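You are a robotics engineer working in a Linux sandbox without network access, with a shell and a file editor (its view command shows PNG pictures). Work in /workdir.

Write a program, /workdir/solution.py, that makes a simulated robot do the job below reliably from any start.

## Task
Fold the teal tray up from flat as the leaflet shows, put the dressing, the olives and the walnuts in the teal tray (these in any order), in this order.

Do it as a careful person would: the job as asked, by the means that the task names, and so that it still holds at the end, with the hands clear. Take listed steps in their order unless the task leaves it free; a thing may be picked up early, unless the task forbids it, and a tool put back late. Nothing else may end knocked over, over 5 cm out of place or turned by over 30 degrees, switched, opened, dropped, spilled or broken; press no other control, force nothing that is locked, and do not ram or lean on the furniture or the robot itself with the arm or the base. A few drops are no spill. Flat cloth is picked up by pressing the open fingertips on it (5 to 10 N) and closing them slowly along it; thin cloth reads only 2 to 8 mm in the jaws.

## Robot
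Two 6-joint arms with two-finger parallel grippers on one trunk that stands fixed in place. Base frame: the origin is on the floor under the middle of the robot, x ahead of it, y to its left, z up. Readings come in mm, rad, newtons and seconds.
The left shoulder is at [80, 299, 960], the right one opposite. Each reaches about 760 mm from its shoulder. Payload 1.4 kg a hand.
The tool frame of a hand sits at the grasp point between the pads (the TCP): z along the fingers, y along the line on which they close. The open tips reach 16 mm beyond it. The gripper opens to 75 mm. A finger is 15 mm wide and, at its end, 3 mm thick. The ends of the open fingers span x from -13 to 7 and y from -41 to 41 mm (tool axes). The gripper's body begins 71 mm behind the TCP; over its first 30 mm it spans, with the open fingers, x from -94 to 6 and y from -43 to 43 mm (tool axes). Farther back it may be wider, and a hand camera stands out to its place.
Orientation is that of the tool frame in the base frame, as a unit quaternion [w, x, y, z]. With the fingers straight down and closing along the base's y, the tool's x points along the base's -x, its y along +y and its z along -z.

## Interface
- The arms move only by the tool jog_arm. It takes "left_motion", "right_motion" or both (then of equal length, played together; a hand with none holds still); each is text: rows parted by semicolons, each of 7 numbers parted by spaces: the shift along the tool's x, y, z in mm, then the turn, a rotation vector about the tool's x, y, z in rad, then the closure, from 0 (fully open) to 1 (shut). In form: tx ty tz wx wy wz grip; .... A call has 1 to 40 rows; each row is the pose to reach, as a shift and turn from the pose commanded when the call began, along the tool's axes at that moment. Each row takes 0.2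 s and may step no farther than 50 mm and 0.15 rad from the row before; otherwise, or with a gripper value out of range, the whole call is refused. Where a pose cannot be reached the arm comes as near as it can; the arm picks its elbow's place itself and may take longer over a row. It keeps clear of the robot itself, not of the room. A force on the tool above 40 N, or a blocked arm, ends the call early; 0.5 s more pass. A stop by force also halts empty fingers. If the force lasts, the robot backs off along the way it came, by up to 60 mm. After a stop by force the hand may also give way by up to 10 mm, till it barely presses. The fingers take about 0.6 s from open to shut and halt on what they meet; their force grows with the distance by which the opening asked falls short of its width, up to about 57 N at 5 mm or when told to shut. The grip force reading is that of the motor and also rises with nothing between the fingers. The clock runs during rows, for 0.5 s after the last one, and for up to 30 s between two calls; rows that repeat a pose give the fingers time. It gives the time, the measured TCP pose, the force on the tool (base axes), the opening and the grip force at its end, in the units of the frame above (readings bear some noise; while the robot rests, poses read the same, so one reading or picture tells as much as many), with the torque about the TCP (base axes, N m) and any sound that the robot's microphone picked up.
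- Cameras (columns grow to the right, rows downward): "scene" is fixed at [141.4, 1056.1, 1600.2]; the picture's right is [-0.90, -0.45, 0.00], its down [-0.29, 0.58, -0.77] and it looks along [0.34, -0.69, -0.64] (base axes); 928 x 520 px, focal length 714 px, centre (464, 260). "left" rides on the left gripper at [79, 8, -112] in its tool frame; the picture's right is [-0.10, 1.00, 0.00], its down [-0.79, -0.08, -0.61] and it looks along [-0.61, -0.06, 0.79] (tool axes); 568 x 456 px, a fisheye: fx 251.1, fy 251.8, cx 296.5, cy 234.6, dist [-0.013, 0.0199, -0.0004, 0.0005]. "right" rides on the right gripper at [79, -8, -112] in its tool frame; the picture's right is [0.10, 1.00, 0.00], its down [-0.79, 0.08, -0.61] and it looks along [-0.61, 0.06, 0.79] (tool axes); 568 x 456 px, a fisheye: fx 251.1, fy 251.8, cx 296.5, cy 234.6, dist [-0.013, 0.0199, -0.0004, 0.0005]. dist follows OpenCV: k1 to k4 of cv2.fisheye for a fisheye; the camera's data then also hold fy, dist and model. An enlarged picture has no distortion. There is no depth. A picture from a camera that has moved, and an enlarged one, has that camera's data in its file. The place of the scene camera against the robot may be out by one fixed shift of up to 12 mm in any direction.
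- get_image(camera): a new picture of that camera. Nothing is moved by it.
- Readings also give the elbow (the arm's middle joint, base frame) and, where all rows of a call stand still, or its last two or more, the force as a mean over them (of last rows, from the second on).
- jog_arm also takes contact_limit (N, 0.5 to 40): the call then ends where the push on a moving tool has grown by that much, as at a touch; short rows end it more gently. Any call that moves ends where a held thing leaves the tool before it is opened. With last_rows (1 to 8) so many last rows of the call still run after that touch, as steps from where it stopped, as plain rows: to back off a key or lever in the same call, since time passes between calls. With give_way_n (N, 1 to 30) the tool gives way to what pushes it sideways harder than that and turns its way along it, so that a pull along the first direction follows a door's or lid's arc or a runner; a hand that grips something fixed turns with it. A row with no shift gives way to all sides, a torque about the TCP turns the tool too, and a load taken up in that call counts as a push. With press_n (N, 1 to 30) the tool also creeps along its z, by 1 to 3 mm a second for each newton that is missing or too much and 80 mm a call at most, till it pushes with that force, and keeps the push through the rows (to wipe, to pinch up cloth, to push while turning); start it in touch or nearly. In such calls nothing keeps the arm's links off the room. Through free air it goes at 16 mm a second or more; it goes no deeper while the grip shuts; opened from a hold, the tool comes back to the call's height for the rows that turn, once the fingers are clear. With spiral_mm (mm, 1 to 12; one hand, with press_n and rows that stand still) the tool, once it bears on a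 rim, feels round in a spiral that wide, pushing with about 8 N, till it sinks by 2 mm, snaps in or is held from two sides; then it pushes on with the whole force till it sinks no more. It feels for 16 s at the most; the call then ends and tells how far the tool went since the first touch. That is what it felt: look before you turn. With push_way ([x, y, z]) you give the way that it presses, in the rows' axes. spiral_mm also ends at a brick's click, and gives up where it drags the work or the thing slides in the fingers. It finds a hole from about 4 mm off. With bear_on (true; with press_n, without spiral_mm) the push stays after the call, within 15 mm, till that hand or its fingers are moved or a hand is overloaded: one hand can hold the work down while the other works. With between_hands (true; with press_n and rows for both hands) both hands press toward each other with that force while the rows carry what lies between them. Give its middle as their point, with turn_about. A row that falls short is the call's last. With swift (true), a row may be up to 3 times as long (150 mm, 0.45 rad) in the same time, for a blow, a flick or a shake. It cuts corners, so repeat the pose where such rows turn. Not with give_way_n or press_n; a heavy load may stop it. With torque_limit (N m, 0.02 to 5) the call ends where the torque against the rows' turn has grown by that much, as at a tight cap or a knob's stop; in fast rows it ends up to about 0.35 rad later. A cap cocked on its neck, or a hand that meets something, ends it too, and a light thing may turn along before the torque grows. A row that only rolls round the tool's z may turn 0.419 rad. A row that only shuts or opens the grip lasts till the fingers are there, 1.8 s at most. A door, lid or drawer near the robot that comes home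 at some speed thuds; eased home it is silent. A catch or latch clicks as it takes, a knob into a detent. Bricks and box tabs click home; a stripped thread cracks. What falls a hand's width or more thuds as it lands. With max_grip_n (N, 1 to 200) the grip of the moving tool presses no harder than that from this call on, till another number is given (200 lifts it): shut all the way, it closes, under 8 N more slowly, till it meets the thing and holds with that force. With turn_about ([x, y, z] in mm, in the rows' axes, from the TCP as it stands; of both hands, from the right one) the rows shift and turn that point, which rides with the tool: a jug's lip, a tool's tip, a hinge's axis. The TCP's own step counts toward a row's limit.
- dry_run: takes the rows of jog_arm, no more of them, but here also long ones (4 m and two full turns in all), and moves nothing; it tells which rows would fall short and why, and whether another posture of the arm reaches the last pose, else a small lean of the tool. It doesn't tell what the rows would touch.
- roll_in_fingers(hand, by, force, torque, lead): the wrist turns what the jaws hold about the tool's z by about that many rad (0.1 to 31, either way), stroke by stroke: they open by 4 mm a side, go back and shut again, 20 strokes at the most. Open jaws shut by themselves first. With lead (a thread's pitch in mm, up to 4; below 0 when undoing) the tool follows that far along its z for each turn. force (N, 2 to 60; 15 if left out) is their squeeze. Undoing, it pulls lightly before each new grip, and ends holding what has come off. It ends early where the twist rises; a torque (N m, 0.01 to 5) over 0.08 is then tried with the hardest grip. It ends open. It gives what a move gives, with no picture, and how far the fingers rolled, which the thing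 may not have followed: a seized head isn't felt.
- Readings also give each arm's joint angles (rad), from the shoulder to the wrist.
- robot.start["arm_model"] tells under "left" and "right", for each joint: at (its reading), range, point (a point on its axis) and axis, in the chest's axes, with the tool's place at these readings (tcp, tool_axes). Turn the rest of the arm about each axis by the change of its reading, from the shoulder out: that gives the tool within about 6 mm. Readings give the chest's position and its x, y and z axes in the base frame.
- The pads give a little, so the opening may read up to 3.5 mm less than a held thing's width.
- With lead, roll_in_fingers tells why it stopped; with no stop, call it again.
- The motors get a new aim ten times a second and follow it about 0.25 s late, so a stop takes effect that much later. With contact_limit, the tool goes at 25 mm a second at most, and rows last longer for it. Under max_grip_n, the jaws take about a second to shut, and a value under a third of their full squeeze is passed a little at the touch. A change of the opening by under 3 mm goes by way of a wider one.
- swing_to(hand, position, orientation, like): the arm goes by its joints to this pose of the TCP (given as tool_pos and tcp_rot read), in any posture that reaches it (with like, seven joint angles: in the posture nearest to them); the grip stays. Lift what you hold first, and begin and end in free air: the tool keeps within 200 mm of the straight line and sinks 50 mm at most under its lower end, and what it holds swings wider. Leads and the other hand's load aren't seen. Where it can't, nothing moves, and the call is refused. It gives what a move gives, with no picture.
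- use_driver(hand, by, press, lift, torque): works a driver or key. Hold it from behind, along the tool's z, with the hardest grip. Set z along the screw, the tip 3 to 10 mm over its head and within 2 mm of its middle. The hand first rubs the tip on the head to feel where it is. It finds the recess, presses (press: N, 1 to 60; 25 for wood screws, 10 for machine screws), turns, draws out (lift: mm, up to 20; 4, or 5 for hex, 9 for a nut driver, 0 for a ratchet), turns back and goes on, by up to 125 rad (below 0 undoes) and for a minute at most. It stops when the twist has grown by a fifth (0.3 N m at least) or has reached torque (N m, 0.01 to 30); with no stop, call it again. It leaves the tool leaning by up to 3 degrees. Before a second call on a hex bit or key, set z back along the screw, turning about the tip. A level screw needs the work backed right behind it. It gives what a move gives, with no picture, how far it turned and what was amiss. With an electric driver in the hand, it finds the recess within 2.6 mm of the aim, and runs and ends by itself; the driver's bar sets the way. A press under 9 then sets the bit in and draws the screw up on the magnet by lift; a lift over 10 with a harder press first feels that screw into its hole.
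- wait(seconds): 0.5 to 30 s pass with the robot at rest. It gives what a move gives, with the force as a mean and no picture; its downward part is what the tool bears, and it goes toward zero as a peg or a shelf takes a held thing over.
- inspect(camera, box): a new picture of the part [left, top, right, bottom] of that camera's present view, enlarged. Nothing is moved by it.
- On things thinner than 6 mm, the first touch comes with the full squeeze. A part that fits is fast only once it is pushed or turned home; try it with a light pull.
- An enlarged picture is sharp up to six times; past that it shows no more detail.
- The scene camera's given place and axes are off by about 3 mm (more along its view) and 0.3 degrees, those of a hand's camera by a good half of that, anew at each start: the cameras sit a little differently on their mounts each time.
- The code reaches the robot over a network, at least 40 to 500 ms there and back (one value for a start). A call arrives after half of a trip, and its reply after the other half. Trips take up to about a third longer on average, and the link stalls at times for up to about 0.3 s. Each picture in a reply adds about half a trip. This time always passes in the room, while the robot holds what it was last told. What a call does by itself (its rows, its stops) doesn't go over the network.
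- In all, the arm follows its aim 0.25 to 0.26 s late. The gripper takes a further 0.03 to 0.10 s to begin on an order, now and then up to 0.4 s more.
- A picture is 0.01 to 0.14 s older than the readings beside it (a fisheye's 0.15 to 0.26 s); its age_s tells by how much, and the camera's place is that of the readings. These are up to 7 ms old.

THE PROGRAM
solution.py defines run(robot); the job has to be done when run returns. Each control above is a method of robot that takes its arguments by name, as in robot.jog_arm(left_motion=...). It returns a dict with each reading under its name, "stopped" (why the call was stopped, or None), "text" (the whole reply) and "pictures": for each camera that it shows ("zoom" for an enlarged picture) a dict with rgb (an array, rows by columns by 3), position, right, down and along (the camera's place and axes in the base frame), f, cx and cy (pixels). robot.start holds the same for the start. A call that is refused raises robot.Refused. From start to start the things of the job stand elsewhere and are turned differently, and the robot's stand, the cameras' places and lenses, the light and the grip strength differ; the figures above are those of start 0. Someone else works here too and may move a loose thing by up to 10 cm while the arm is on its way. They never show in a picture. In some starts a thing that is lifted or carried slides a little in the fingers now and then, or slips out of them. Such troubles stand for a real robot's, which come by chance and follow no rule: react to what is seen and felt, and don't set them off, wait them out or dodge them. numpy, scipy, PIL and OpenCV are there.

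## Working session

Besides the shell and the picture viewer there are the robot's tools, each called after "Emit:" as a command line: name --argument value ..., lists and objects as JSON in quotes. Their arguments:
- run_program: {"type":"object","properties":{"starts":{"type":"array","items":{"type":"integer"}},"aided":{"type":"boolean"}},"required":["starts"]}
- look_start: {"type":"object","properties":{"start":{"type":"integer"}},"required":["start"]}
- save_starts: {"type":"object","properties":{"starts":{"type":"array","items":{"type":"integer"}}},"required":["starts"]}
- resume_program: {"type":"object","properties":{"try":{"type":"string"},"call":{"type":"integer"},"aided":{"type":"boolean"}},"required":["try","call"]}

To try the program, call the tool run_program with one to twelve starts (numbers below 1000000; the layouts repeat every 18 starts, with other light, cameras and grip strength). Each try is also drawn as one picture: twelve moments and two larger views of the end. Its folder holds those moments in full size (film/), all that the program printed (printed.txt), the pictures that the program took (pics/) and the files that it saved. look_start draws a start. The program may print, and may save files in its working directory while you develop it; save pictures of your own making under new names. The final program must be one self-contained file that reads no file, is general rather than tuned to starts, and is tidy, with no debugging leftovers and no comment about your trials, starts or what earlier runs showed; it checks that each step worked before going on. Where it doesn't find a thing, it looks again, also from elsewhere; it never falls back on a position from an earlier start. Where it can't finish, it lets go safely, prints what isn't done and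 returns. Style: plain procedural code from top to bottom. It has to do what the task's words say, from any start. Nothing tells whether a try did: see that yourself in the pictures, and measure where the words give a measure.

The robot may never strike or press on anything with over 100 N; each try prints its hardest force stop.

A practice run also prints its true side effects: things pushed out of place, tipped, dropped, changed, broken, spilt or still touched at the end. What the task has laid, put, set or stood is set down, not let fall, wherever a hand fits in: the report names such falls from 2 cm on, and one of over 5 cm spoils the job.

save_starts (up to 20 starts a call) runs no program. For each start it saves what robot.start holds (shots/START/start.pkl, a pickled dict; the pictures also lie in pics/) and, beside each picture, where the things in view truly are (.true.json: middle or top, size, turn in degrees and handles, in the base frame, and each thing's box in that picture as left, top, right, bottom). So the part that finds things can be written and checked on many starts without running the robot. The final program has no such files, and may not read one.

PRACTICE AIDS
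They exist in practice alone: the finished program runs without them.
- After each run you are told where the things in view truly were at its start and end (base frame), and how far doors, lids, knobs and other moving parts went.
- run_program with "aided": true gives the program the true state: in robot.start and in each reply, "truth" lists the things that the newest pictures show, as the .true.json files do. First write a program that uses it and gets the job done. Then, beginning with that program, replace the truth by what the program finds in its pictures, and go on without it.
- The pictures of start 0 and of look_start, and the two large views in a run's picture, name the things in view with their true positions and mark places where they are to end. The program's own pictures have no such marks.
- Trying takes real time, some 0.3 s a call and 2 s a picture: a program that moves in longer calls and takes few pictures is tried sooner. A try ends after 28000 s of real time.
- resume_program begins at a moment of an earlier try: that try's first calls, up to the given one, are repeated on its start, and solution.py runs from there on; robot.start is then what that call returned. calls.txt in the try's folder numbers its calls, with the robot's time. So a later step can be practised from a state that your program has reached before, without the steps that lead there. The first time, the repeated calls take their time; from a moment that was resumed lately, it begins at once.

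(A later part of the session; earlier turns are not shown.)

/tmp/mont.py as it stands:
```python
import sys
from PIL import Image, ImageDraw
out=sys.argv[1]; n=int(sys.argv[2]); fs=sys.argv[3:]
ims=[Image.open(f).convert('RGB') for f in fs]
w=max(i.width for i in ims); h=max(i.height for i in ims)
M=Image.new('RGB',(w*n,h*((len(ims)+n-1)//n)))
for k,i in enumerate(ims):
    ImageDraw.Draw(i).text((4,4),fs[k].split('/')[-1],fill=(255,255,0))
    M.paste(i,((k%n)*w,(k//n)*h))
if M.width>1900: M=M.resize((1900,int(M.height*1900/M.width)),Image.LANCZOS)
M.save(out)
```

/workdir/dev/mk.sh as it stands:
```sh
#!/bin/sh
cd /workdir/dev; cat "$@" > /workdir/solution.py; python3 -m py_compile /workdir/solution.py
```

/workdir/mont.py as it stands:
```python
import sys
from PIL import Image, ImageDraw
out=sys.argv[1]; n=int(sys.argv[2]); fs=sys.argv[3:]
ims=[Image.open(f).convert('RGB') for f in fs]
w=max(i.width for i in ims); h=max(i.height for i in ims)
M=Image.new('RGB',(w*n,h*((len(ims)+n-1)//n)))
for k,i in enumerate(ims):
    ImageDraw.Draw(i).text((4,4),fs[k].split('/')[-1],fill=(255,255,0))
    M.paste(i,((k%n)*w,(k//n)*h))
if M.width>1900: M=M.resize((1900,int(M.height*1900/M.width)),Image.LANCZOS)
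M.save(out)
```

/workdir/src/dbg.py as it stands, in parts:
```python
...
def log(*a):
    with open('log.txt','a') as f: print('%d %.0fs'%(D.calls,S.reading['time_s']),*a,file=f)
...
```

```bash
cd /workdir/runs; cat > ../lg.sh <<'E'
#!/bin/sh
# brief log: no good looks
for d in "$@"; do echo "== $d"; grep -v -e "look [lr] [0-9]* [01]\.[0-9]*  d" -e " short " /workdir/runs/$d/log.txt | cut -c1-200; done
E
chmod +x ../lg.sh; ../lg.sh 059_start0 059_start5
```

```text
== 059_start0
3 4s survey {'dressing': array([-1., 14., -3.]), 'olives': array([-2., 18., -0.]), 'walnuts': array([ 2., 26., -6.])}
3 4s goal 356.0 463.0 166.45 (541 275 y82 t0) W -0 -0
5 7s slide [ -81. -107.   -0.] 8.807342162575395 (541 275 y82 t0) W -0 -0
17 24s slide [-11. -13.  -0.] 10.348628370567866 (474 184 y81 t0) W 0 0
33 46s slide [-1.  2. -0.] -0.04946049737965552 (464 170 y91 t0) W 0 0
53 71s    push r [-73.  84.  -4.] c [-69.  59.  -5.] F [-3. 10.  7.] g 0.0 (464 170 y91 t0) W 0 0
56 79s    top r [-73.  34.  96.] c [-65.  13. 100.] F [-2.  4.  4.] g 0.0 (479 170 y91 t48) W 48 5
62 87s STEP crease_wall ('wall', -1) est W 26 1 |0 0 o0 t0 i0 |0 0 o0 t0 i0 TRUE (479 171 y95 t0) W 25 1
79 104s    push l [ 80. -84.   8.] c [ 81. -59.   5.] F [-1. -6.  1.] g 0.0 (479 170 y95 t0) W 28 -0
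82 113s    top l [ 80.  -2. 105.] c [ 81.  11. 103.] F [ 0. -4.  1.] g 0.0 (460 168 y95 t54) W 43 54
88 122s STEP crease_wall ('wall', 1) est W 23 26 |0 0 o0 t0 i0 |0 0 o0 t0 i0 TRUE (477 170 y94 t0) W 25 25
95 130s    press r [-27.  21.  -8.] c [-65.  29. -40.] F [ 0.  2. 26.] g 0.0 (477 170 y94 t0) W 25 25
102 138s    80 l [ 56. -45.  26.] c [ 55. -32.  25.] F [ 1. -5.  1.] g 0.0 (477 170 y94 t0) W 96 25
106 150s    top l [ 55. -24.  14.] c [61. -2.  3.] F [ 1. -4.  7.] g 0.0 (477 170 y94 t0) W 145 25 |-17 0 o0 t0 i0 |-17 0 o0 t0 i-0
113 160s STEP raise_wall ('wall', -1) est W 88 26 |-3 0 o0 t0 i0 |0 0 o0 t0 i0 TRUE (478 171 y94 t0) W 86 25
118 166s    press l [26. -4. -4.] c [ 51.  20. -26.] F [-2. -3. 24.] g 0.0 (478 171 y94 t0) W 86 25
123 170s    look r 88 0.89 BAD d14 [-73.  93.   1.] 
125 174s    80 r [-56.  43.  31.] c [-55.  30.  37.] F [-2.  5.  0.] g 0.0 (478 171 y94 t0) W 86 92
129 186s    top r [-58.  14.  16.] c [-66.  19.   5.] F [-0.  1.  6.] g 0.0 (478 171 y94 t0) W 86 144 |-4 -13 o0 t0 i0 |-4 -13 o0 t0 i-0
136 196s STEP raise_wall ('wall', 1) est W 88 85 |-3 0 o0 t0 i0 |0 -3 o0 t0 i0 TRUE (478 171 y94 t0) W 86 85
137 197s mark bring [-51.  -6.  -0.] -18.14129791405803 (478 171 y94 t0) W 86 85
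148 205s    pinch l [15. 31. 76.] c [14. 32. 72.] F [ 0.  2. -0.] g 0.0 (478 171 y94 t0) W 86 85
161 216s    pinch l [ 18.  37. 111.] c [ 17.  37. 107.] F [ 6. -2. -1.] g 0.0 (478 171 y94 t0) W 86 85
174 226s    pinch l [ 42.  54. 159.] c [ 41.  53. 156.] F [ 13.  -2. -11.] g 0.0 (478 171 y94 t0) W 86 85
176 229s   ! ['stopped in row 4 (right hand): the force on the tool passed its limit at 40 N (the readings are from after the stop); the commanded pose is now the me']
== 059_start5
3 4s survey {'dressing': array([-1., -8.,  2.]), 'olives': array([ 3., -4., -2.]), 'walnuts': array([ 6.,  1., -3.])}
3 4s goal 160.0 345 171.70089556187995 (330 266 y109 t0) W -0 -0
5 6s slide [ 23. -95.   0.] -17.12701821858066 (330 266 y109 t0) W -0 -0
17 24s slide [ 14. -59.   0.] -16.91037068294827 (339 229 y109 t0) W 0 0
28 40s slide [  8. -40.   0.] -16.82534946593789 (344 209 y109 t0) W 0 0
45 69s slide [19. -6.  0.] -10.809794419779962 (333 175 y103 t0) W 0 0
62 96s slide [20. -5.  0.] -10.342172775522585 (332 173 y103 t0) W 0 0
79 124s slide [19. -4.  0.] -9.619930160099898 (332 172 y102 t0) W 0 0
96 151s slide [19. -4.  0.] -9.311282408637396 (333 172 y102 t0) W 0 0
113 178s slide [18. -3.  0.] -9.047648235585271 (333 172 y102 t0) W 0 0
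```

```bash
cd /workdir/runs; sed -n '/mark bring/,$p' 059_start0/log.txt | cut -c1-150 | head -12; sed -n 3,32p 059_start5/log.txt | cut -c1-170; python3 ../mont.py /tmp/a.png 3 $(ls 059_start0/film/* | tail -2) $(ls 059_start0/pics/*left.png | tail -7 | head -1) $(ls 059_start5/film/* | sed -n '2p;3p;6p')
```

```text
137 197s mark bring [-51.  -6.  -0.] -18.14129791405803 (478 171 y94 t0) W 86 85
138 199s   ! ['left hand out of reach, approached as far as the arm can: row 6 (row 6: the arm would meet the other arm; short by 4.0 mm and 0.035 rad
139 199s    look l 126 0.98  d6 [20. 30. 75.] 
140 200s   ! ['left hand out of reach, approached as far as the arm can: row 1 (row 1: the arm would meet the other arm; short by 7.0 mm and 0.052 rad
141 200s    look l 118 0.98  d2 [22. 30. 76.] 
142 201s   ! ['left hand out of reach, approached as far as the arm can: row 1 (row 1: the arm would meet the other arm; short by 8.0 mm and 0.052 rad
143 201s    look l 119 0.98  d1 [23. 30. 76.] 
144 202s   ! ['left hand out of reach, approached as far as the arm can: row 1 (row 1: the arm would meet the other arm; short by 7.0 mm and 0.052 rad
145 202s    look l 117 0.98  d1 [21. 31. 75.] 
146 204s   ! ['left hand out of reach, approached as far as the arm can: row 1 (row 1: the arm would meet the other arm; short by 5.0 mm and 0.017 rad
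148 205s    pinch l [15. 31. 76.] c [14. 32. 72.] F [ 0.  2. -0.] g 0.0 (478 171 y94 t0) W 86 85
151 210s   ! ['left hand out of reach, approached as far as the arm can: row 3 (row 3: the arm would meet the other arm; short by 27.0 mm and 0.052 ra
5 6s    look l 195 0.98  d17 [ -2. -10. 114.] 
5 6s slide [ 23. -95.   0.] -17.12701821858066 (330 266 y109 t0) W -0 -0
7 8s    look l 208 0.98  d1 [  1.   1. 108.] 
9 11s    look l 170 0.99  d5 [ 3.  4. 16.] 
11 16s short {'left': array([ 1., -6., -0.])} [[-2.9, 2.1, 3.4]] (338 233 y109 t0) W 0 0
12 18s short {'left': array([ 1., -1., -0.])} [[-0.7, 2.5, 4.5]] (339 229 y109 t0) W 0 0
15 22s    look l 161 0.98  d64 [-62.   3. 108.] 
17 24s    look l 186 0.98  d3 [  1.  -1. 113.] 
17 24s slide [ 14. -59.   0.] -16.91037068294827 (339 229 y109 t0) W 0 0
19 26s    look l 196 0.98  d0 [ -0.   2. 110.] 
21 29s    look l 161 0.99  d6 [ 3.  5. 15.] 
23 34s short {'left': array([ 0., -5., -0.])} [[-2.0, 2.1, 2.2]] (344 209 y109 t0) W 0 0
26 37s    look l 170 0.98  d44 [-41.   3. 109.] 
28 40s    look l 184 0.98  d2 [ -1.  -2. 111.] 
28 40s slide [  8. -40.   0.] -16.82534946593789 (344 209 y109 t0) W 0 0
30 42s    look l 245 0.97  d5 [129.   0. 113.] 
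32 45s    look l 223 0.97  d5 [127.   5.  16.] 
34 49s    look r 230 0.95  d12 [-126.   -6.  106.] 
36 52s    look r 201 0.96  d4 [-119.    1.   15.] 
38 57s short {'left': array([ 9., -7., -0.]), 'right': array([-19., -27.,   0.])} [[-3.1, 1.7, 5.9], [2.8, 4.0, 7.3]] (337 190 y108 t0) W 0 0
39 59s short {'left': array([-4.,  4., -0.]), 'right': array([-6., -8.,  0.])} [[-2.4, 0.4, 3.1], [2.8, 5.6, 9.5]] (334 177 y104 t0) W 0 0
40 60s short {'left': array([-4.,  3., -0.]), 'right': array([-3., -3.,  0.])} [[0.6, -0.8, 4.9], [2.9, 6.2, 7.5]] (333 175 y104 t0) W 0 0
45 69s    look l 179 0.98  d28 [-17. -24. 108.] 
45 69s slide [19. -6.  0.] -10.809794419779962 (333 175 y103 t0) W 0 0
47 72s    look l 244 0.97  d5 [129.   1. 113.] 
49 74s    look l 223 0.98  d5 [126.   3.  16.] 
51 78s    look r 227 0.95  d10 [-125.   -7.  109.] 
53 80s    look r 194 0.96  d5 [-122.    2.   15.] 
55 85s short {'left': array([ 0., -0., -0.]), 'right': array([ -8., -12.,  -0.])} [[-0.9, -1.0, 1.9], [0.9, 2.6, 6.7]] (333 175 y103 t0) W 0 0
56 86s short {'left': array([0., 0., 0.]), 'right': array([-6., -9., -0.])} [[-2.0, 0.6, 5.4], [-0.3, 2.4, 6.2]] (333 174 y103 t0) W 0 0
```

View /tmp/a.png

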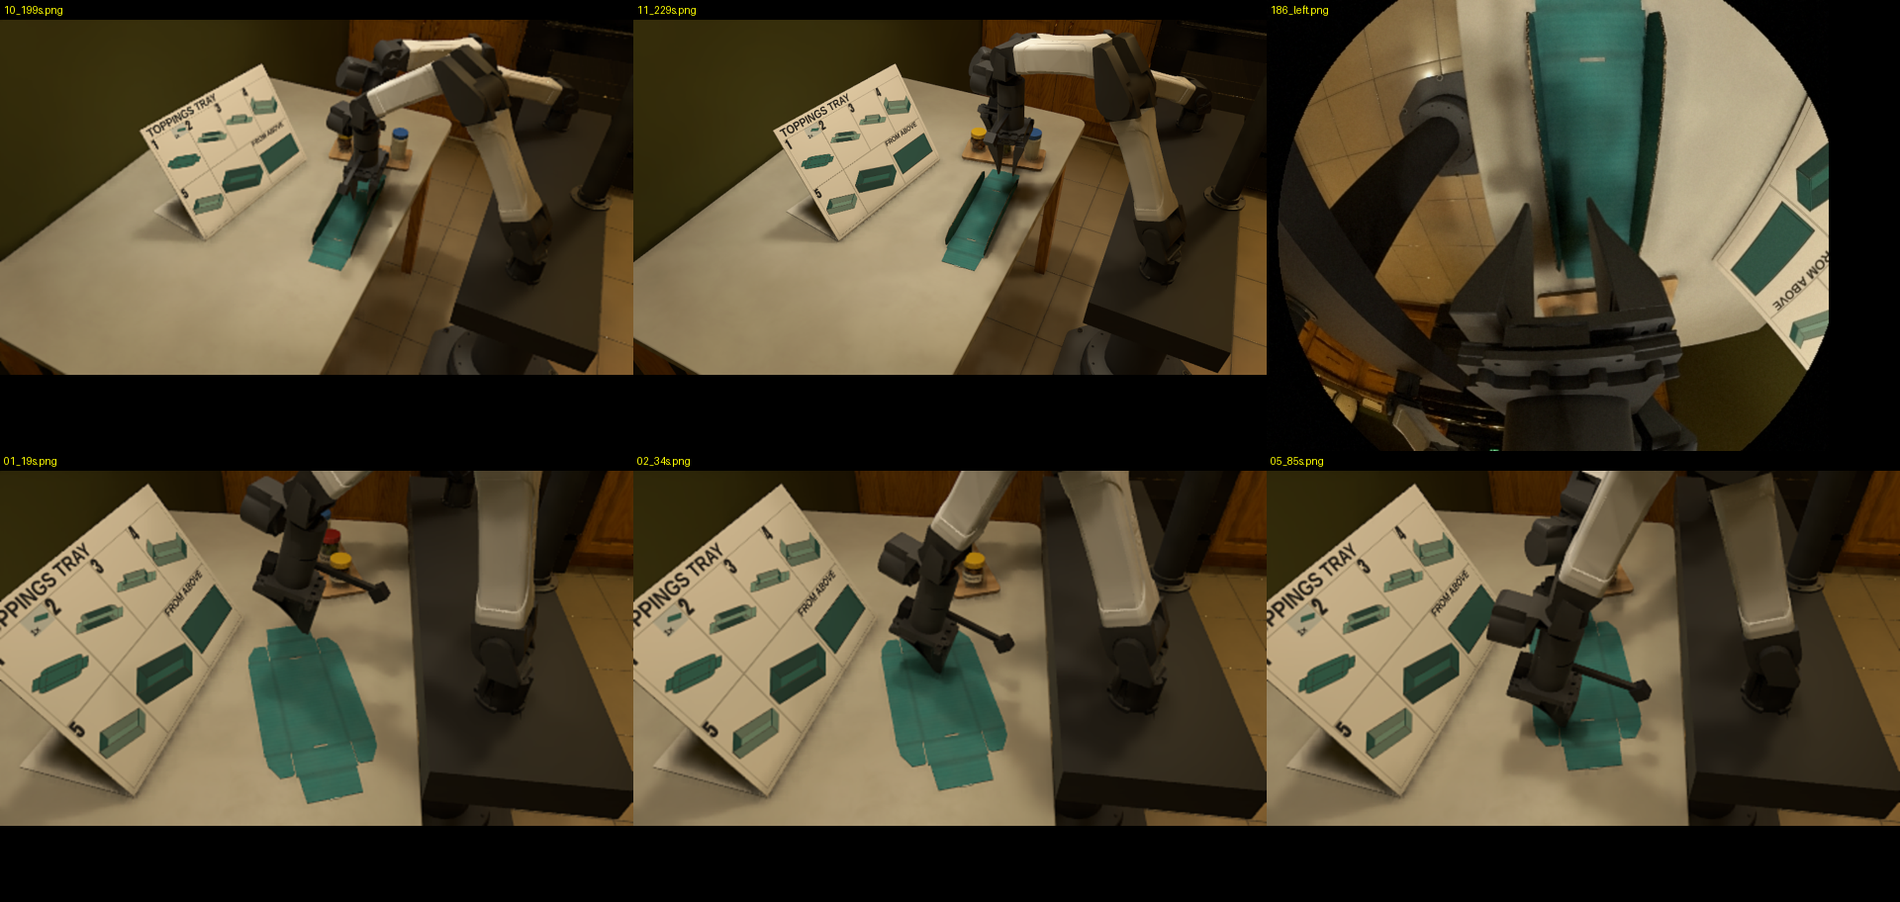

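```bash
cd /workdir/runs; sed -i 's/-e " short "/-e " short {"/' ../lg.sh; grep -n '!' 059_start0/log.txt | head -4 | cut -c1-220; grep -n '!' 059_start5/log.txt | head -3 | cut -c1-220
```

```text
19:31 44s   ! ["right hand out of reach, approached as far as the arm can: row 3 (row 3: the arm can't take that pose from this posture; short by 17.0 mm and 0.0 rad)"]
20:32 46s   ! ['left hand out of reach, approached as far as the arm can: row 6 (row 6: the arm would meet the other arm; short by 3.0 mm and 0.017 rad)']
32:54 75s   ! ["right hand out of reach, approached as far as the arm can: row 17 (row 17: the arm can't take that pose from this posture; short by 5.0 mm and 0.0 rad"]
34:57 80s   ! ["right hand out of reach, approached as far as the arm can: row 1 (row 1: the arm can't take that pose from this posture; short by 9.0 mm and 0.07 rad)"]
```

```bash
cd /workdir/src; wc -l *; cat mk.sh; cat p0.py
```

```text
   55 dbg.py
    2 mk.sh
  264 p0.py
  331 p1.py
  266 p2.py
  162 p3.py
   22 p9.py
   11 t_edge.py
   23 t_lid.py
   13 t_start.py
 1149 total
#!/bin/sh
cd /workdir/src; cat "$@" > /workdir/solution.py; python3 -m py_compile /workdir/solution.py; python3 -m pyflakes /workdir/solution.py 2>/dev/null
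"""Fold the teal tray up from its flat blank, then stand the three jars in it.

Lengths are in mm, angles in degrees, forces in N; a pose is a 4 x 4 matrix.
The tray's frame lies on the table under the middle of its floor: u runs along
the tray to the robot's left, v across it toward the robot, z up.  The hands are
soft and not quite where they read, so each keeps its own estimate of that
frame, renewed through its own camera just before it touches anything.
"""
import re
from types import SimpleNamespace

import cv2
import numpy as np
from scipy.ndimage import median_filter
from scipy.optimize import least_squares
from scipy.spatial.transform import Rotation

TABLE = 740.0                       # height of the table top
CARD = 1.5                          # thickness of the card
JARS = {'dressing': 88, 'olives': 76, 'walnuts': 62}        # their heights
JAR_RADIUS, LID, BOARD = 23.3, 14, 12                       # a lid's depth, the board's thickness
HANDS = ('left', 'right')
OTHER = {'left': 'right', 'right': 'left'}
END = {'left': 1, 'right': -1}      # the sign of u on each hand's side
FAR, NEAR = ('wall', -1), ('wall', 1)
WALLS = [FAR, NEAR]                 # a crease is named by its kind and the signs of its u and v
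EARS = [('ear', end, side) for end in (1, -1) for side in (1, -1)]
FLAPS = [(kind, end) for end in (1, -1) for kind in ('outer', 'top', 'inner')]
JOINTS = [0, 1, 3, 4, 5, 6]         # those of the seven readings that move
STIFFNESS = np.array([400, 400, 400, 17, 15, 11]) * 1000.0     # N mm per rad
HEEL = np.array([4, 0, 16.5])       # lowest corner of a leaning fingertip
TIP = np.array([-2.5, 0, 16.5])     # middle of the fingertip's end

S = SimpleNamespace()               # the robot and what is known of the room


# ---------------------------------------------------------------- geometry

def vec(*values):
    return np.array(values, float)


def cos_sin(degrees):
    return np.cos(np.radians(degrees)), np.sin(np.radians(degrees))


def rotation(vector):
    return cv2.Rodrigues(np.array(vector, float))[0]


def rotation_vector(matrix):
    return Rotation.from_matrix(matrix).as_rotvec()


def rot_x(degrees):
    return rotation([np.radians(degrees), 0, 0])


def rot_y(degrees):
    return rotation([0, np.radians(degrees), 0])


def rot_z(degrees):
    return rotation([0, 0, np.radians(degrees)])


def pose(position=(0, 0, 0), axes=np.eye(3)):
    result = np.eye(4)
    result[:3, :3], result[:3, 3] = axes, position
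    return result


def inv(matrix):
    return np.linalg.inv(matrix)


def apply(frame, points):
    return np.asarray(points, float) @ frame[:3, :3].T + frame[:3, 3]


def turned_about(point, axes):
    point = np.asarray(point, float)
    return pose(point - axes @ point, axes)


def raised(frame, height):
    return pose([0, 0, height]) @ frame


def on_table(x, y, yaw):
    return pose([x, y, TABLE], rot_z(yaw))


def yaw_of(frame):
    return np.degrees(np.arctan2(frame[1, 0], frame[0, 0]))


def gap_between(a, b):
    """Distance (mm) and angle (rad) from one pose to another."""
    return (np.linalg.norm(b[:3, 3] - a[:3, 3]),
            np.linalg.norm(rotation_vector(a[:3, :3].T @ b[:3, :3])))


def blend(a, b, part):
    turn = rotation_vector(a[:3, :3].T @ b[:3, :3])
    return pose(a[:3, 3] + (b[:3, 3] - a[:3, 3]) * part, a[:3, :3] @ rotation(turn * part))


def lean(azimuth, tilt):
    """Tool axes with the fingers tilted from straight down toward an azimuth, camera beneath."""
    return rot_z(azimuth) @ rot_y(-tilt) @ np.diag([-1.0, 1.0, -1.0])


def from_end(hand, tilt):
    """Tool axes, in the tray's frame, of a hand that leans in from its own end."""
    return lean(90 + 90 * END[hand], tilt)


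def placed(position, axes, point):
    """The tool pose that puts a point of the tool at a position."""
    return pose(np.asarray(position, float) - axes @ point, axes)


# -------------------------------------------------------------------- arms

def read_arm(model, chest):
    axes = np.array(model['axis'])[JOINTS]
    tool_axes = Rotation.from_matrix(np.array(model['tool_axes']).T).as_matrix()
    return SimpleNamespace(
        at=np.array(model['at'])[JOINTS], limits=np.array(model['range'])[JOINTS],
        points=np.array(model['point'])[JOINTS] + chest,
        axes=axes / np.linalg.norm(axes, axis=1, keepdims=True),
        tool=pose(np.array(model['tcp']) + chest, tool_axes))


def forward(hand, joints):
    """The tool pose at these joint angles, with a point on each joint's axis and its direction."""
    arm, moved, points, axes = S.arm[hand], np.eye(4), [], []
    for point, axis, change in zip(arm.points, arm.axes, joints - arm.at):
        points.append(apply(moved, point))
        axes.append(moved[:3, :3] @ axis)
        moved = turned_about(points[-1], rotation(axes[-1] * change)) @ moved
    return moved @ arm.tool, np.array(points), np.array(axes)


def solve_joints(hand, target):
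    """Joint angles for a tool pose, and by how much they miss it."""
    joints = np.array(S.reading[hand + '_joint angles'])[JOINTS]
    for _ in range(60):
        tool, points, axes = forward(hand, joints)
        error = np.r_[target[:3, 3] - tool[:3, 3],
                      200 * rotation_vector(target[:3, :3] @ tool[:3, :3].T)]
        if np.linalg.norm(error) < 0.05:
            break
        slope = np.r_[np.cross(axes, tool[:3, 3] - points).T, 200 * axes.T]
        change = np.linalg.solve(slope.T @ slope + 25 * np.eye(6), slope.T @ error)
        change *= min(1, 0.4 / np.abs(change).max())
        joints = np.clip(joints + change, *S.arm[hand].limits.T)
    return joints, np.linalg.norm(error)


def in_reach(hand, target, elbow=0.4):
    joints, miss = solve_joints(hand, target)
    return miss < 1 and joints[2] > elbow


def loaded(hand, target, force, point):
    """The command that leaves the soft arm at a pose while a tool point pushes with a force."""
    joints, _ = solve_joints(hand, target)
    tool, points, axes = forward(hand, joints)
    torque = np.cross(axes, apply(tool, point) - points) @ force
    return forward(hand, joints + torque / STIFFNESS)[0] @ inv(tool) @ target


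def azimuth_to(hand, position):
    way = np.asarray(position)[:2] - S.arm[hand].points[0, :2]
    return np.degrees(np.arctan2(way[1], way[0]))


def took(reply):
    if 'left_tool_pos' in reply:
        S.reading = reply
    S.clicks += 'click' in reply['text']
    note('reply', reply)
    return reply


def measured(hand):
    w, x, y, z = S.reading[hand + '_tcp_rot']
    return pose(S.reading[hand + '_tool_pos'], Rotation.from_quat([x, y, z, w]).as_matrix())


def finger_gap(hand):
    return S.reading[hand + '_finger_gap']


def dwell(seconds):
    took(S.robot.wait(seconds=seconds))


def play(rows, **options):
    """Send rows of (pose, closure) for one or both hands; False if they were cut short."""
    count, first = len(next(iter(rows.values()))), 0
    while first < count:
        last = first + 1
        while last < min(count, first + 40) and all(
                gap_between(S.command[hand], rows[hand][last][0])[1] < 1.2 for hand in rows):
            last += 1
        motions = {}
        for hand in rows:
            lines = []
            for target, closure in rows[hand][first:last]:
                change = inv(S.command[hand]) @ target
                lines.append('%.2f %.2f %.2f %.5f %.5f %.5f %.3f' % (
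                    *change[:3, 3], *rotation_vector(change[:3, :3]), closure))
            motions[hand + '_motion'] = '; '.join(lines)
        reply = took(S.robot.jog_arm(**motions, **options))
        short = re.search(r'out of reach.*?row (\d+)', reply['text'])
        for hand in rows:
            row = min(last, first + int(short.group(1))) if short else last
            S.command[hand], S.closure[hand] = rows[hand][row - 1]
            if reply['stopped']:
                S.command[hand] = measured(hand)
        if short or reply['stopped']:
            return False
        first = last
    return True


def move(paths, step=49, hold=0, **options):
    """Take hands through poses, or (pose, closure) pairs, in rows of at most step mm."""
    rows = {hand: [(S.command[hand], S.closure[hand])] for hand in paths}
    for index in range(max(map(len, paths.values()))):
        legs, count = {}, 1
        for hand, path in paths.items():
            start, goal = rows[hand][-1], path[min(index, len(path) - 1)]
            legs[hand] = start, goal if isinstance(goal, tuple) else (goal, start[1])
            distance, angle = gap_between(start[0], legs[hand][1][0])
            count = max(count, int(np.ceil(max(distance / step, angle / 0.14))))
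        for part in np.arange(1, count + 1) / count:
            for hand, (start, goal) in legs.items():
                rows[hand].append((blend(start[0], goal[0], part),
                                   start[1] + (goal[1] - start[1]) * part))
    return play({hand: r[1:] + r[-1:] * hold for hand, r in rows.items()}, **options)


def glide(hand, *path, closure=None, speed=45):
    """A free move through poses that starts and ends softly; speed is in mm a row."""
    path = [S.command[hand], *path]
    gaps = [gap_between(a, b) for a, b in zip(path, path[1:])]
    along = np.cumsum([0] + [max(distance, 330 * angle, 1e-3) for distance, angle in gaps])
    count, rows = int(np.ceil(along[-1] * 1.5 / speed)) + 1, []
    for part in np.arange(1, count + 1) / count:
        done = along[-1] * part * part * (3 - 2 * part)
        i = min(np.searchsorted(along, done, 'right') - 1, len(gaps) - 1)
        rows.append((blend(path[i], path[i + 1], (done - along[i]) / (along[i + 1] - along[i])),
                     S.closure[hand] if closure is None else closure))
    return move({hand: rows}, hold=2)


def set_fingers(hand, closure, hold=2, **options):
    return move({hand: [(S.command[hand], closure)]}, hold=hold, **options)
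```

```bash
cd /workdir/src; cat p1.py
```

```text
# ---------------------------------------------------------- seeing the tray

def hinge(point, axis, degrees):
    return turned_about([*point, CARD / 2], rotation(vec(*axis) * np.radians(degrees)))


def panels(angles):
    """Each panel's pose in the tray's frame at these crease angles, and its outline when flat."""
    result = [(np.eye(4), [(105.3, 46), (-105.3, 46), (-105.3, -46), (105.3, -46)])]
    ear = [(103, 48.3), (141, 48.3), (145, 52.3), (145, 70.5), (120, 85.5), (103, 86.5)]
    flap = [('outer', [(105.3, 47), (147.4, 47), (147.4, -47), (105.3, -47)]),
            ('top', [(147.4, 44), (152.1, 44), (152.1, -44), (147.4, -44)]),
            ('inner', [(152.1, 44), (192.8, 41), (192.8, -41), (152.1, -44)])]
    for side in (1, -1):
        wall = hinge((0, 46 * side), (side, 0, 0), angles.get(('wall', side), 0))
        result.append((wall, np.multiply([(103, 46), (103, 88), (-103, 88), (-103, 46)], (1, side))))
        for end in (1, -1):
            crease = hinge((103 * end, 0), (0, -end, 0), angles.get(('ear', end, side), 0))
            result.append((wall @ crease, np.multiply(ear, (end, side))))
    for end in (1, -1):
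        frame = np.eye(4)
        for name, outline in flap:
            frame = frame @ hinge((outline[0][0] * end, 0), (0, -end, 0), angles.get((name, end), 0))
            result.append((frame, np.multiply(outline, (end, 1))))
    return [(frame, np.array(outline, float)) for frame, outline in result]


def outline_samples():
    """Points round each flat panel, the directions along and out of its edge, and its number."""
    points, along, outward, numbers = [], [], [], []
    for number, (_, outline) in enumerate(panels({})):
        for a, b in zip(outline, np.roll(outline, -1, 0)):
            length = np.linalg.norm(b - a)
            if length < 6:
                continue
            way = (b - a) / length
            normal = vec(way[1], -way[0])
            normal *= np.sign(normal @ (a - outline.mean(0)))
            for distance in np.linspace(2, length - 2, max(2, int(length / 4))):
                points.append([*(a + way * distance), CARD / 2])
                along.append([*way, 0])
                outward.append([*normal, 0])
                numbers.append(number)
    return np.array(points), np.array(along), np.array(outward), np.array(numbers)


OUTLINE = outline_samples()


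def prepare(picture):
    """A picture with its camera's pose and the masks that the searches use."""
    rgb = picture['rgb'].astype(np.float32)
    red, green, blue = cv2.split(cv2.GaussianBlur(rgb, (0, 0), 1.0))
    teal = (green > np.minimum(1.28 * red + 5, red + 40)) & (blue > 0.95 * red + 3) & (blue < 1.08 * green)
    light = ~teal & (green > 0.75 * np.median(green[teal])) if teal.any() else ~teal
    axes = np.stack([picture['right'], picture['down'], picture['along']], 1)
    return SimpleNamespace(
        lens=picture, pose=pose(picture['position'], Rotation.from_matrix(axes).as_matrix()),
        rgb=cv2.GaussianBlur(rgb, (0, 0), 0.6),
        teal=teal.astype(np.float32), light=light.astype(np.float32))


def take_picture(camera):
    return prepare(took(S.robot.get_image(camera=camera))['pictures'][camera])


def project(view, points):
    x, y, z = np.moveaxis(apply(inv(view.pose), points), -1, 0)
    lens = view.lens
    if lens.get('model') == 'fisheye':
        radius = np.hypot(x, y) + 1e-9
        angle = np.arctan2(radius, z)
        scale = angle * np.polyval([*lens['dist'][::-1], 1], angle ** 2) / radius
    else:
        scale = 1 / np.maximum(z, 1)
    return np.stack([lens['cx'] + lens['f'] * x * scale,
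                     lens['cy'] + lens.get('fy', lens['f']) * y * scale], -1)


def sample(image, pixels):
    return cv2.remap(image, pixels.astype(np.float32), None, cv2.INTER_LINEAR)


def silhouette(view, tray, angles):
    mask = np.zeros(view.teal.shape, np.uint8)
    for frame, outline in panels(angles):
        rim = np.linspace(outline, np.roll(outline, -1, 0), 8, endpoint=False, axis=1).reshape(-1, 2)
        for z in (0, CARD):
            pixels = project(view, apply(tray @ frame, np.c_[rim, np.full(len(rim), z)]))
            cv2.fillPoly(mask, [np.clip(pixels * 16, -3e4, 3e4).astype(np.int32)], 1, shift=4)
    return mask.astype(np.float32)


def panel_points(tray, angles, points, numbers):
    frames = np.array([tray @ frame for frame, _ in panels(angles)])[numbers]
    return np.einsum('nij,nj->ni', frames[:, :3, :3], points) + frames[:, :3, 3]


def match_edges(view, tray, angles, reach):
    """Points on the model's silhouette, each with the teal edge found across it within reach."""
    points, along, outward, numbers = OUTLINE
    world = panel_points(tray, angles, points, numbers)
    pixels = project(view, world)
    along, outward, upward = (project(view, panel_points(tray, angles, points + way, numbers)) - pixels
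                              for way in (along, outward, vec(0, 0, 1)))
    normals = np.c_[along[:, 1], -along[:, 0]] / (np.linalg.norm(along, axis=1, keepdims=True) + 1e-9)
    normals *= np.sign((normals * outward).sum(1, keepdims=True))
    face = np.sign((normals * upward).sum(1, keepdims=True)) * CARD / 2
    points, pixels = points + face * [0, 0, 1], pixels + face * upward

    mask = silhouette(view, tray, angles)
    scale = view.lens['f'] / np.linalg.norm(world - view.pose[:3, 3], axis=1)
    keep = (sample(mask, (pixels - 4 * normals)[None])[0] > 0.5) & (apply(inv(view.pose), world)[:, 2] > 10)
    for distance in (2.5, 4, 6):
        keep &= sample(mask, (pixels + normals * distance * np.maximum(1, 0.8 * scale)[:, None])[None])[0] < 0.01
    points, numbers, pixels, normals = points[keep], numbers[keep], pixels[keep], normals[keep]
    if not keep.any():
        return points, numbers, pixels, normals

    margin = max(3, round(2.5 * np.median(scale[keep])))
    offsets = np.arange(-reach - margin - 2, reach + margin + 2.1)
    lines = pixels[:, None] + offsets[:, None] * normals[:, None]
    teal, colour = sample(view.teal, lines) > 0.5, sample(view.rgb, lines)
    red, green = colour[..., 0], colour[..., 1]
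    i = np.arange(margin + 2, len(offsets) - margin - 2)
    inner, outer = i - margin, i + margin
    rise = red[:, outer] - red[:, inner]
    is_edge = (teal[:, inner] & teal[:, inner - 1] & ~teal[:, outer] & ~teal[:, outer + 1]
               & (rise > np.minimum(0.45 * red[:, inner] + 6, 55))
               & (green[:, outer] > 0.8 * green[:, inner]))
    score = np.minimum(red[:, i + 1] - red[:, i - 1], rise) / (red[:, outer] + 1)
    score *= is_edge * (1 - 0.5 * np.abs(offsets[i]) / reach)
    around, line = i[score.argmax(1), None] + np.arange(-2, 3), np.arange(len(points))[:, None]
    weight = np.maximum(red[line, around + 1] - red[line, around - 1], 0) ** 2 + 1e-6
    pixels = pixels + normals * ((weight * offsets[around]).sum(1) / weight.sum(1))[:, None]
    keep = score.max(1) > 0.08
    return points[keep], numbers[keep], pixels[keep], normals[keep]


def fit_tray(view, guess, angles, free=(), slack=25):
    """Fit the tray's pose, and within some slack the crease angles named in free, to a picture."""
    spread = np.r_[30, 30, 10, 0.08, 0.08, 0.2, [slack] * len(free)]

    def state(x):
        x = x * spread
        return (pose(x[:3]) @ turned_about(guess[:3, 3], rotation(x[3:6])) @ guess,
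                {**angles, **{name: angles.get(name, 0) + d for name, d in zip(free, x[6:])}})

    def misses(x):
        return ((project(view, panel_points(*state(x), points, numbers)) - pixels) * normals).sum(1)

    x, unit = np.zeros(len(spread)), np.eye(len(spread))
    for reach in (40, 30, 20, 12, 8, 5, 4, 3):
        points, numbers, pixels, normals = match_edges(view, *state(x), reach)
        if len(points) < 8:
            return SimpleNamespace(tray=guess, angles=angles, edges=0, overlap=0)
        miss = misses(x)
        slope = np.stack([(misses(x + 1e-3 * way) - miss) / 1e-3 for way in unit], 1)
        change = np.zeros(len(x))
        for width in np.maximum(0.7, reach / vec(1, 2, 4, 5, 5)):
            weight = 1 / (2 * width * (1 + ((miss + slope @ change) / width) ** 2)) ** 2
            normal = slope.T @ (slope * weight[:, None]) + unit
            change = np.linalg.solve(normal, -slope.T @ (weight * miss) - x)
        x = x + change
    tray, fitted = state(x)
    mask = silhouette(view, tray, fitted)
    band = cv2.dilate(mask, np.ones((31, 31), np.uint8)) - mask
    right = (mask * view.teal).sum()
    wrong = (mask * view.light).sum() + (band * view.teal).sum()
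    return SimpleNamespace(tray=tray, angles=fitted, edges=int((np.abs(misses(x)) < 1.5).sum()),
                           overlap=right / (right + wrong + 1))


def search_tray(view, centre, angles, span, turn):
    """The pose, within a span and a turn of centre, where the tray's shape covers teal best."""
    card = panel_points(np.eye(4), angles, OUTLINE[0] - 6 * OUTLINE[2], OUTLINE[3])[::4]
    hull = cv2.convexHull(card[:, :2].astype(np.float32))[:, 0]
    ways = np.stack(cos_sin(np.arange(0, 360, 10)), 1)
    ring = np.c_[np.r_[hull + 35 * hull / np.linalg.norm(hull, axis=1, keepdims=True),
                       ways * (np.abs(hull).max(0) + 70)], np.zeros(len(hull) + len(ways))]
    steps = np.arange(-span, span + 1, 15.0)
    places = np.stack(np.meshgrid(steps, steps, 0), -1).reshape(-1, 1, 3)
    gain, best = cv2.GaussianBlur(view.teal - view.light, (0, 0), 3), (-np.inf, centre)
    for yaw in np.arange(-turn, turn + 1, 10):
        inside, outside = (project(view, apply(centre, places + p @ rot_z(yaw).T)) for p in (card, ring))
        score = sample(gain, inside).mean(1) - sample(view.teal, outside).mean(1)
        if score.max() > best[0]:
            best = score.max(), centre @ pose(places[score.argmax(), 0], rot_z(yaw))
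    return best[1]


def levelling(view, tray):
    """The correction of a camera's pose that brings the tray it sees flat onto the table."""
    wrist = view.pose[:3, 3]
    turn = turned_about(wrist, rotation(np.cross(tray[:3, 2], [0, 0, 1])))
    return raised(turn, TABLE - apply(turn, tray[:3, 3])[2])


def find_table_edge(view, tray):
    """The x of the table's front edge, or the nearest x seen if the table runs on past it."""
    x, y = np.meshgrid(np.arange(120, tray[0, 3] - 60, 2), np.arange(-260, 261, 10))
    best, edge = 0.2, None
    for slope in np.arange(-0.1, 0.11, 0.02):
        pixels = project(view, np.stack([x + slope * y, tray[1, 3] + y, TABLE + 0 * x], -1))
        blue = sample(view.rgb[..., 2], pixels)
        seen = (sample(np.ones_like(view.teal), pixels) > 0.99) & (blue > 3)
        step = np.log((blue[:, 8:] + 8) / (blue[:, :-8] + 8)) * seen[:, :-8]
        step = np.convolve(np.median(step, 0), np.ones(5) / 5, 'same')
        if step.max() > best:
            best, edge = step.max(), x[0, step.argmax() + 4]
    return x[0, seen.mean(0).round().argmax()] if edge is None else edge


def at(hand, position, axes, point=HEEL):
    """The tool pose that puts a tool point at a position in the tray's frame."""
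    return S.tray[hand] @ placed(position, axes, point)


def pushing(hand, position, axes, force, point=HEEL):
    return loaded(hand, at(hand, position, axes, point), S.tray[hand][:3, :3] @ force, point)


def tip_in_tray(hand, point=HEEL):
    return apply(inv(S.tray[hand]) @ measured(hand), point)


def well_seen(fit, overlap=0.9):
    return (fit.edges >= 35 and fit.overlap > overlap
            and fit.tray[2, 2] > 0.975 and abs(fit.tray[2, 3] - TABLE) < 35)


def look(hand, free=(), span=0):
    """Renew a hand's estimate of the tray and of the free crease angles; True if it saw them.

    With a span the tray is also searched for that far from where it was thought to be."""
    S.command[hand] = measured(hand)
    view, guesses = take_picture(hand), [S.tray[hand]]
    if span:
        guesses.append(search_tray(view, S.tray[hand], S.angles, span, 40))
    loose, slack = (free, 25) if free else ([name for name in S.angles if S.angles[name]], 3)
    fit = max((fit_tray(view, guess, S.angles, loose, slack) for guess in guesses),
              key=lambda fit: fit.overlap + fit.edges / 2000)
    note('look', hand, view, free, fit)
    if well_seen(fit):
        S.tray[hand] = fit.tray
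        S.angles.update({name: fit.angles[name] for name in free})
    return well_seen(fit)


def arrive(hand, position, axes, point=HEEL, within=4, closure=None, span=0):
    """Bring a tool point to a position in the tray's frame, correcting by eye."""
    for _ in range(4):
        glide(hand, at(hand, position, axes, point), closure=closure)
        seen = look(hand, span=span)
        if np.linalg.norm(tip_in_tray(hand, point) - position) < within:
            break
    return seen


# ---------------------------------------------------------- seeing the jars

def lid_blobs(view, name):
    """Outlines of the patches that have a lid's colour, at several degrees of strictness."""
    red, green, blue = cv2.split(view.rgb + 4)
    if name == 'dressing':
        colour, levels = np.minimum(blue / green, blue / red / 1.2), (1.05, 1.2)
    elif name == 'olives':
        colour, levels = red / green * (blue > 0.45 * green), (1.9, 2.5)
    else:
        bright = (red > 0.45 * np.percentile(green, 90)) & (red > 0.97 * green) & (green > 0.55 * red)
        colour, levels = (green - blue) / red * bright, (0.34, 0.39, 0.45, 0.52)
    for level in levels:
        mask = cv2.morphologyEx((colour > level).astype(np.uint8), cv2.MORPH_OPEN, np.ones((3, 3), np.uint8))
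        for contour in cv2.findContours(mask, cv2.RETR_EXTERNAL, cv2.CHAIN_APPROX_NONE)[0]:
            hull = cv2.convexHull(contour)
            if cv2.contourArea(contour) > max(60, 0.8 * cv2.contourArea(hull)):
                yield contour[:, 0].astype(float)


def sharpen_outline(view, blob):
    """Shift each point of an outline to where the colour changes fastest; also gives that change."""
    normals = (np.roll(blob, 3, 0) - np.roll(blob, -3, 0)) @ [[0, 1], [-1, 0]]
    normals /= np.linalg.norm(normals, axis=1, keepdims=True) + 1e-9
    normals *= np.sign((normals * (blob - blob.mean(0))).sum())
    offsets = np.arange(-3, 4.1, 0.5)
    colour = sample(view.rgb, blob[:, None] + offsets[:, None] * normals[:, None])
    change = np.linalg.norm(colour[:, 2:] - colour[:, :-2], axis=2)
    weight = np.maximum(change - 0.6 * change.max(1, keepdims=True), 0) + 1e-6
    shift = median_filter(weight @ offsets[1:-1] / weight.sum(1), 7, mode='wrap')
    return blob + shift[:, None] * normals, np.percentile(change.max(1), 35)


def sight_line(view, pixel):
    x, y = (pixel - [view.lens['cx'], view.lens['cy']]) / view.lens['f']
    radius = np.hypot(x, y) + 1e-9
    z = radius / np.tan(radius) if view.lens.get('model') == 'fisheye' else 1
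    return view.pose[:3, :3] @ [x, y, z]


def fit_lid(view, blob, height):
    """The middle of a level lid, near a height, whose outline fits a blob; and the misfit in mm."""
    ways = np.stack(cos_sin(np.arange(0, 360, 15)), 1)
    rim = np.c_[JAR_RADIUS * np.stack(cos_sin(np.arange(0, 360, 6)), 1), np.zeros(60)]
    extent = (blob @ ways.T).max(0)
    eye, line = view.pose[:3, 3], sight_line(view, blob.mean(0))
    start = eye + line * (height - 4 - eye[2]) / min(line[2], -0.05)
    scale = np.linalg.norm(start - eye) / view.lens['f']

    def misses(centre):
        top, skirt = ((project(view, centre + rim - [0, 0, drop]) @ ways.T).max(0) for drop in (0, LID))
        beyond = extent - np.clip(extent, top, np.maximum(top, skirt))
        return np.r_[beyond, (centre[2] - height) / 8]

    if not 0.4 < np.ptp(blob, axis=0).max() * scale / (2 * JAR_RADIUS) < 2:
        return start, np.inf
    result = least_squares(misses, start, loss='soft_l1', f_scale=0.7)
    return result.x, np.sqrt(np.mean(result.fun ** 2)) * scale


def find_lid(view, name, foot=TABLE + BOARD):
    """Where the middle of a jar's lid is, or None if the picture does not show it whole."""
    height, best = foot + JARS[name], (1.5, None)
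    for blob in lid_blobs(view, name):
        outline, contrast = sharpen_outline(view, blob)
        centre, misfit = fit_lid(view, outline, height)
        note('lid', name, centre, misfit, contrast)
        if misfit < best[0] and contrast > 12 and abs(centre[2] - height) < 35 and S.edge < centre[0] < 900:
            best = misfit, centre
    return best[1]
```

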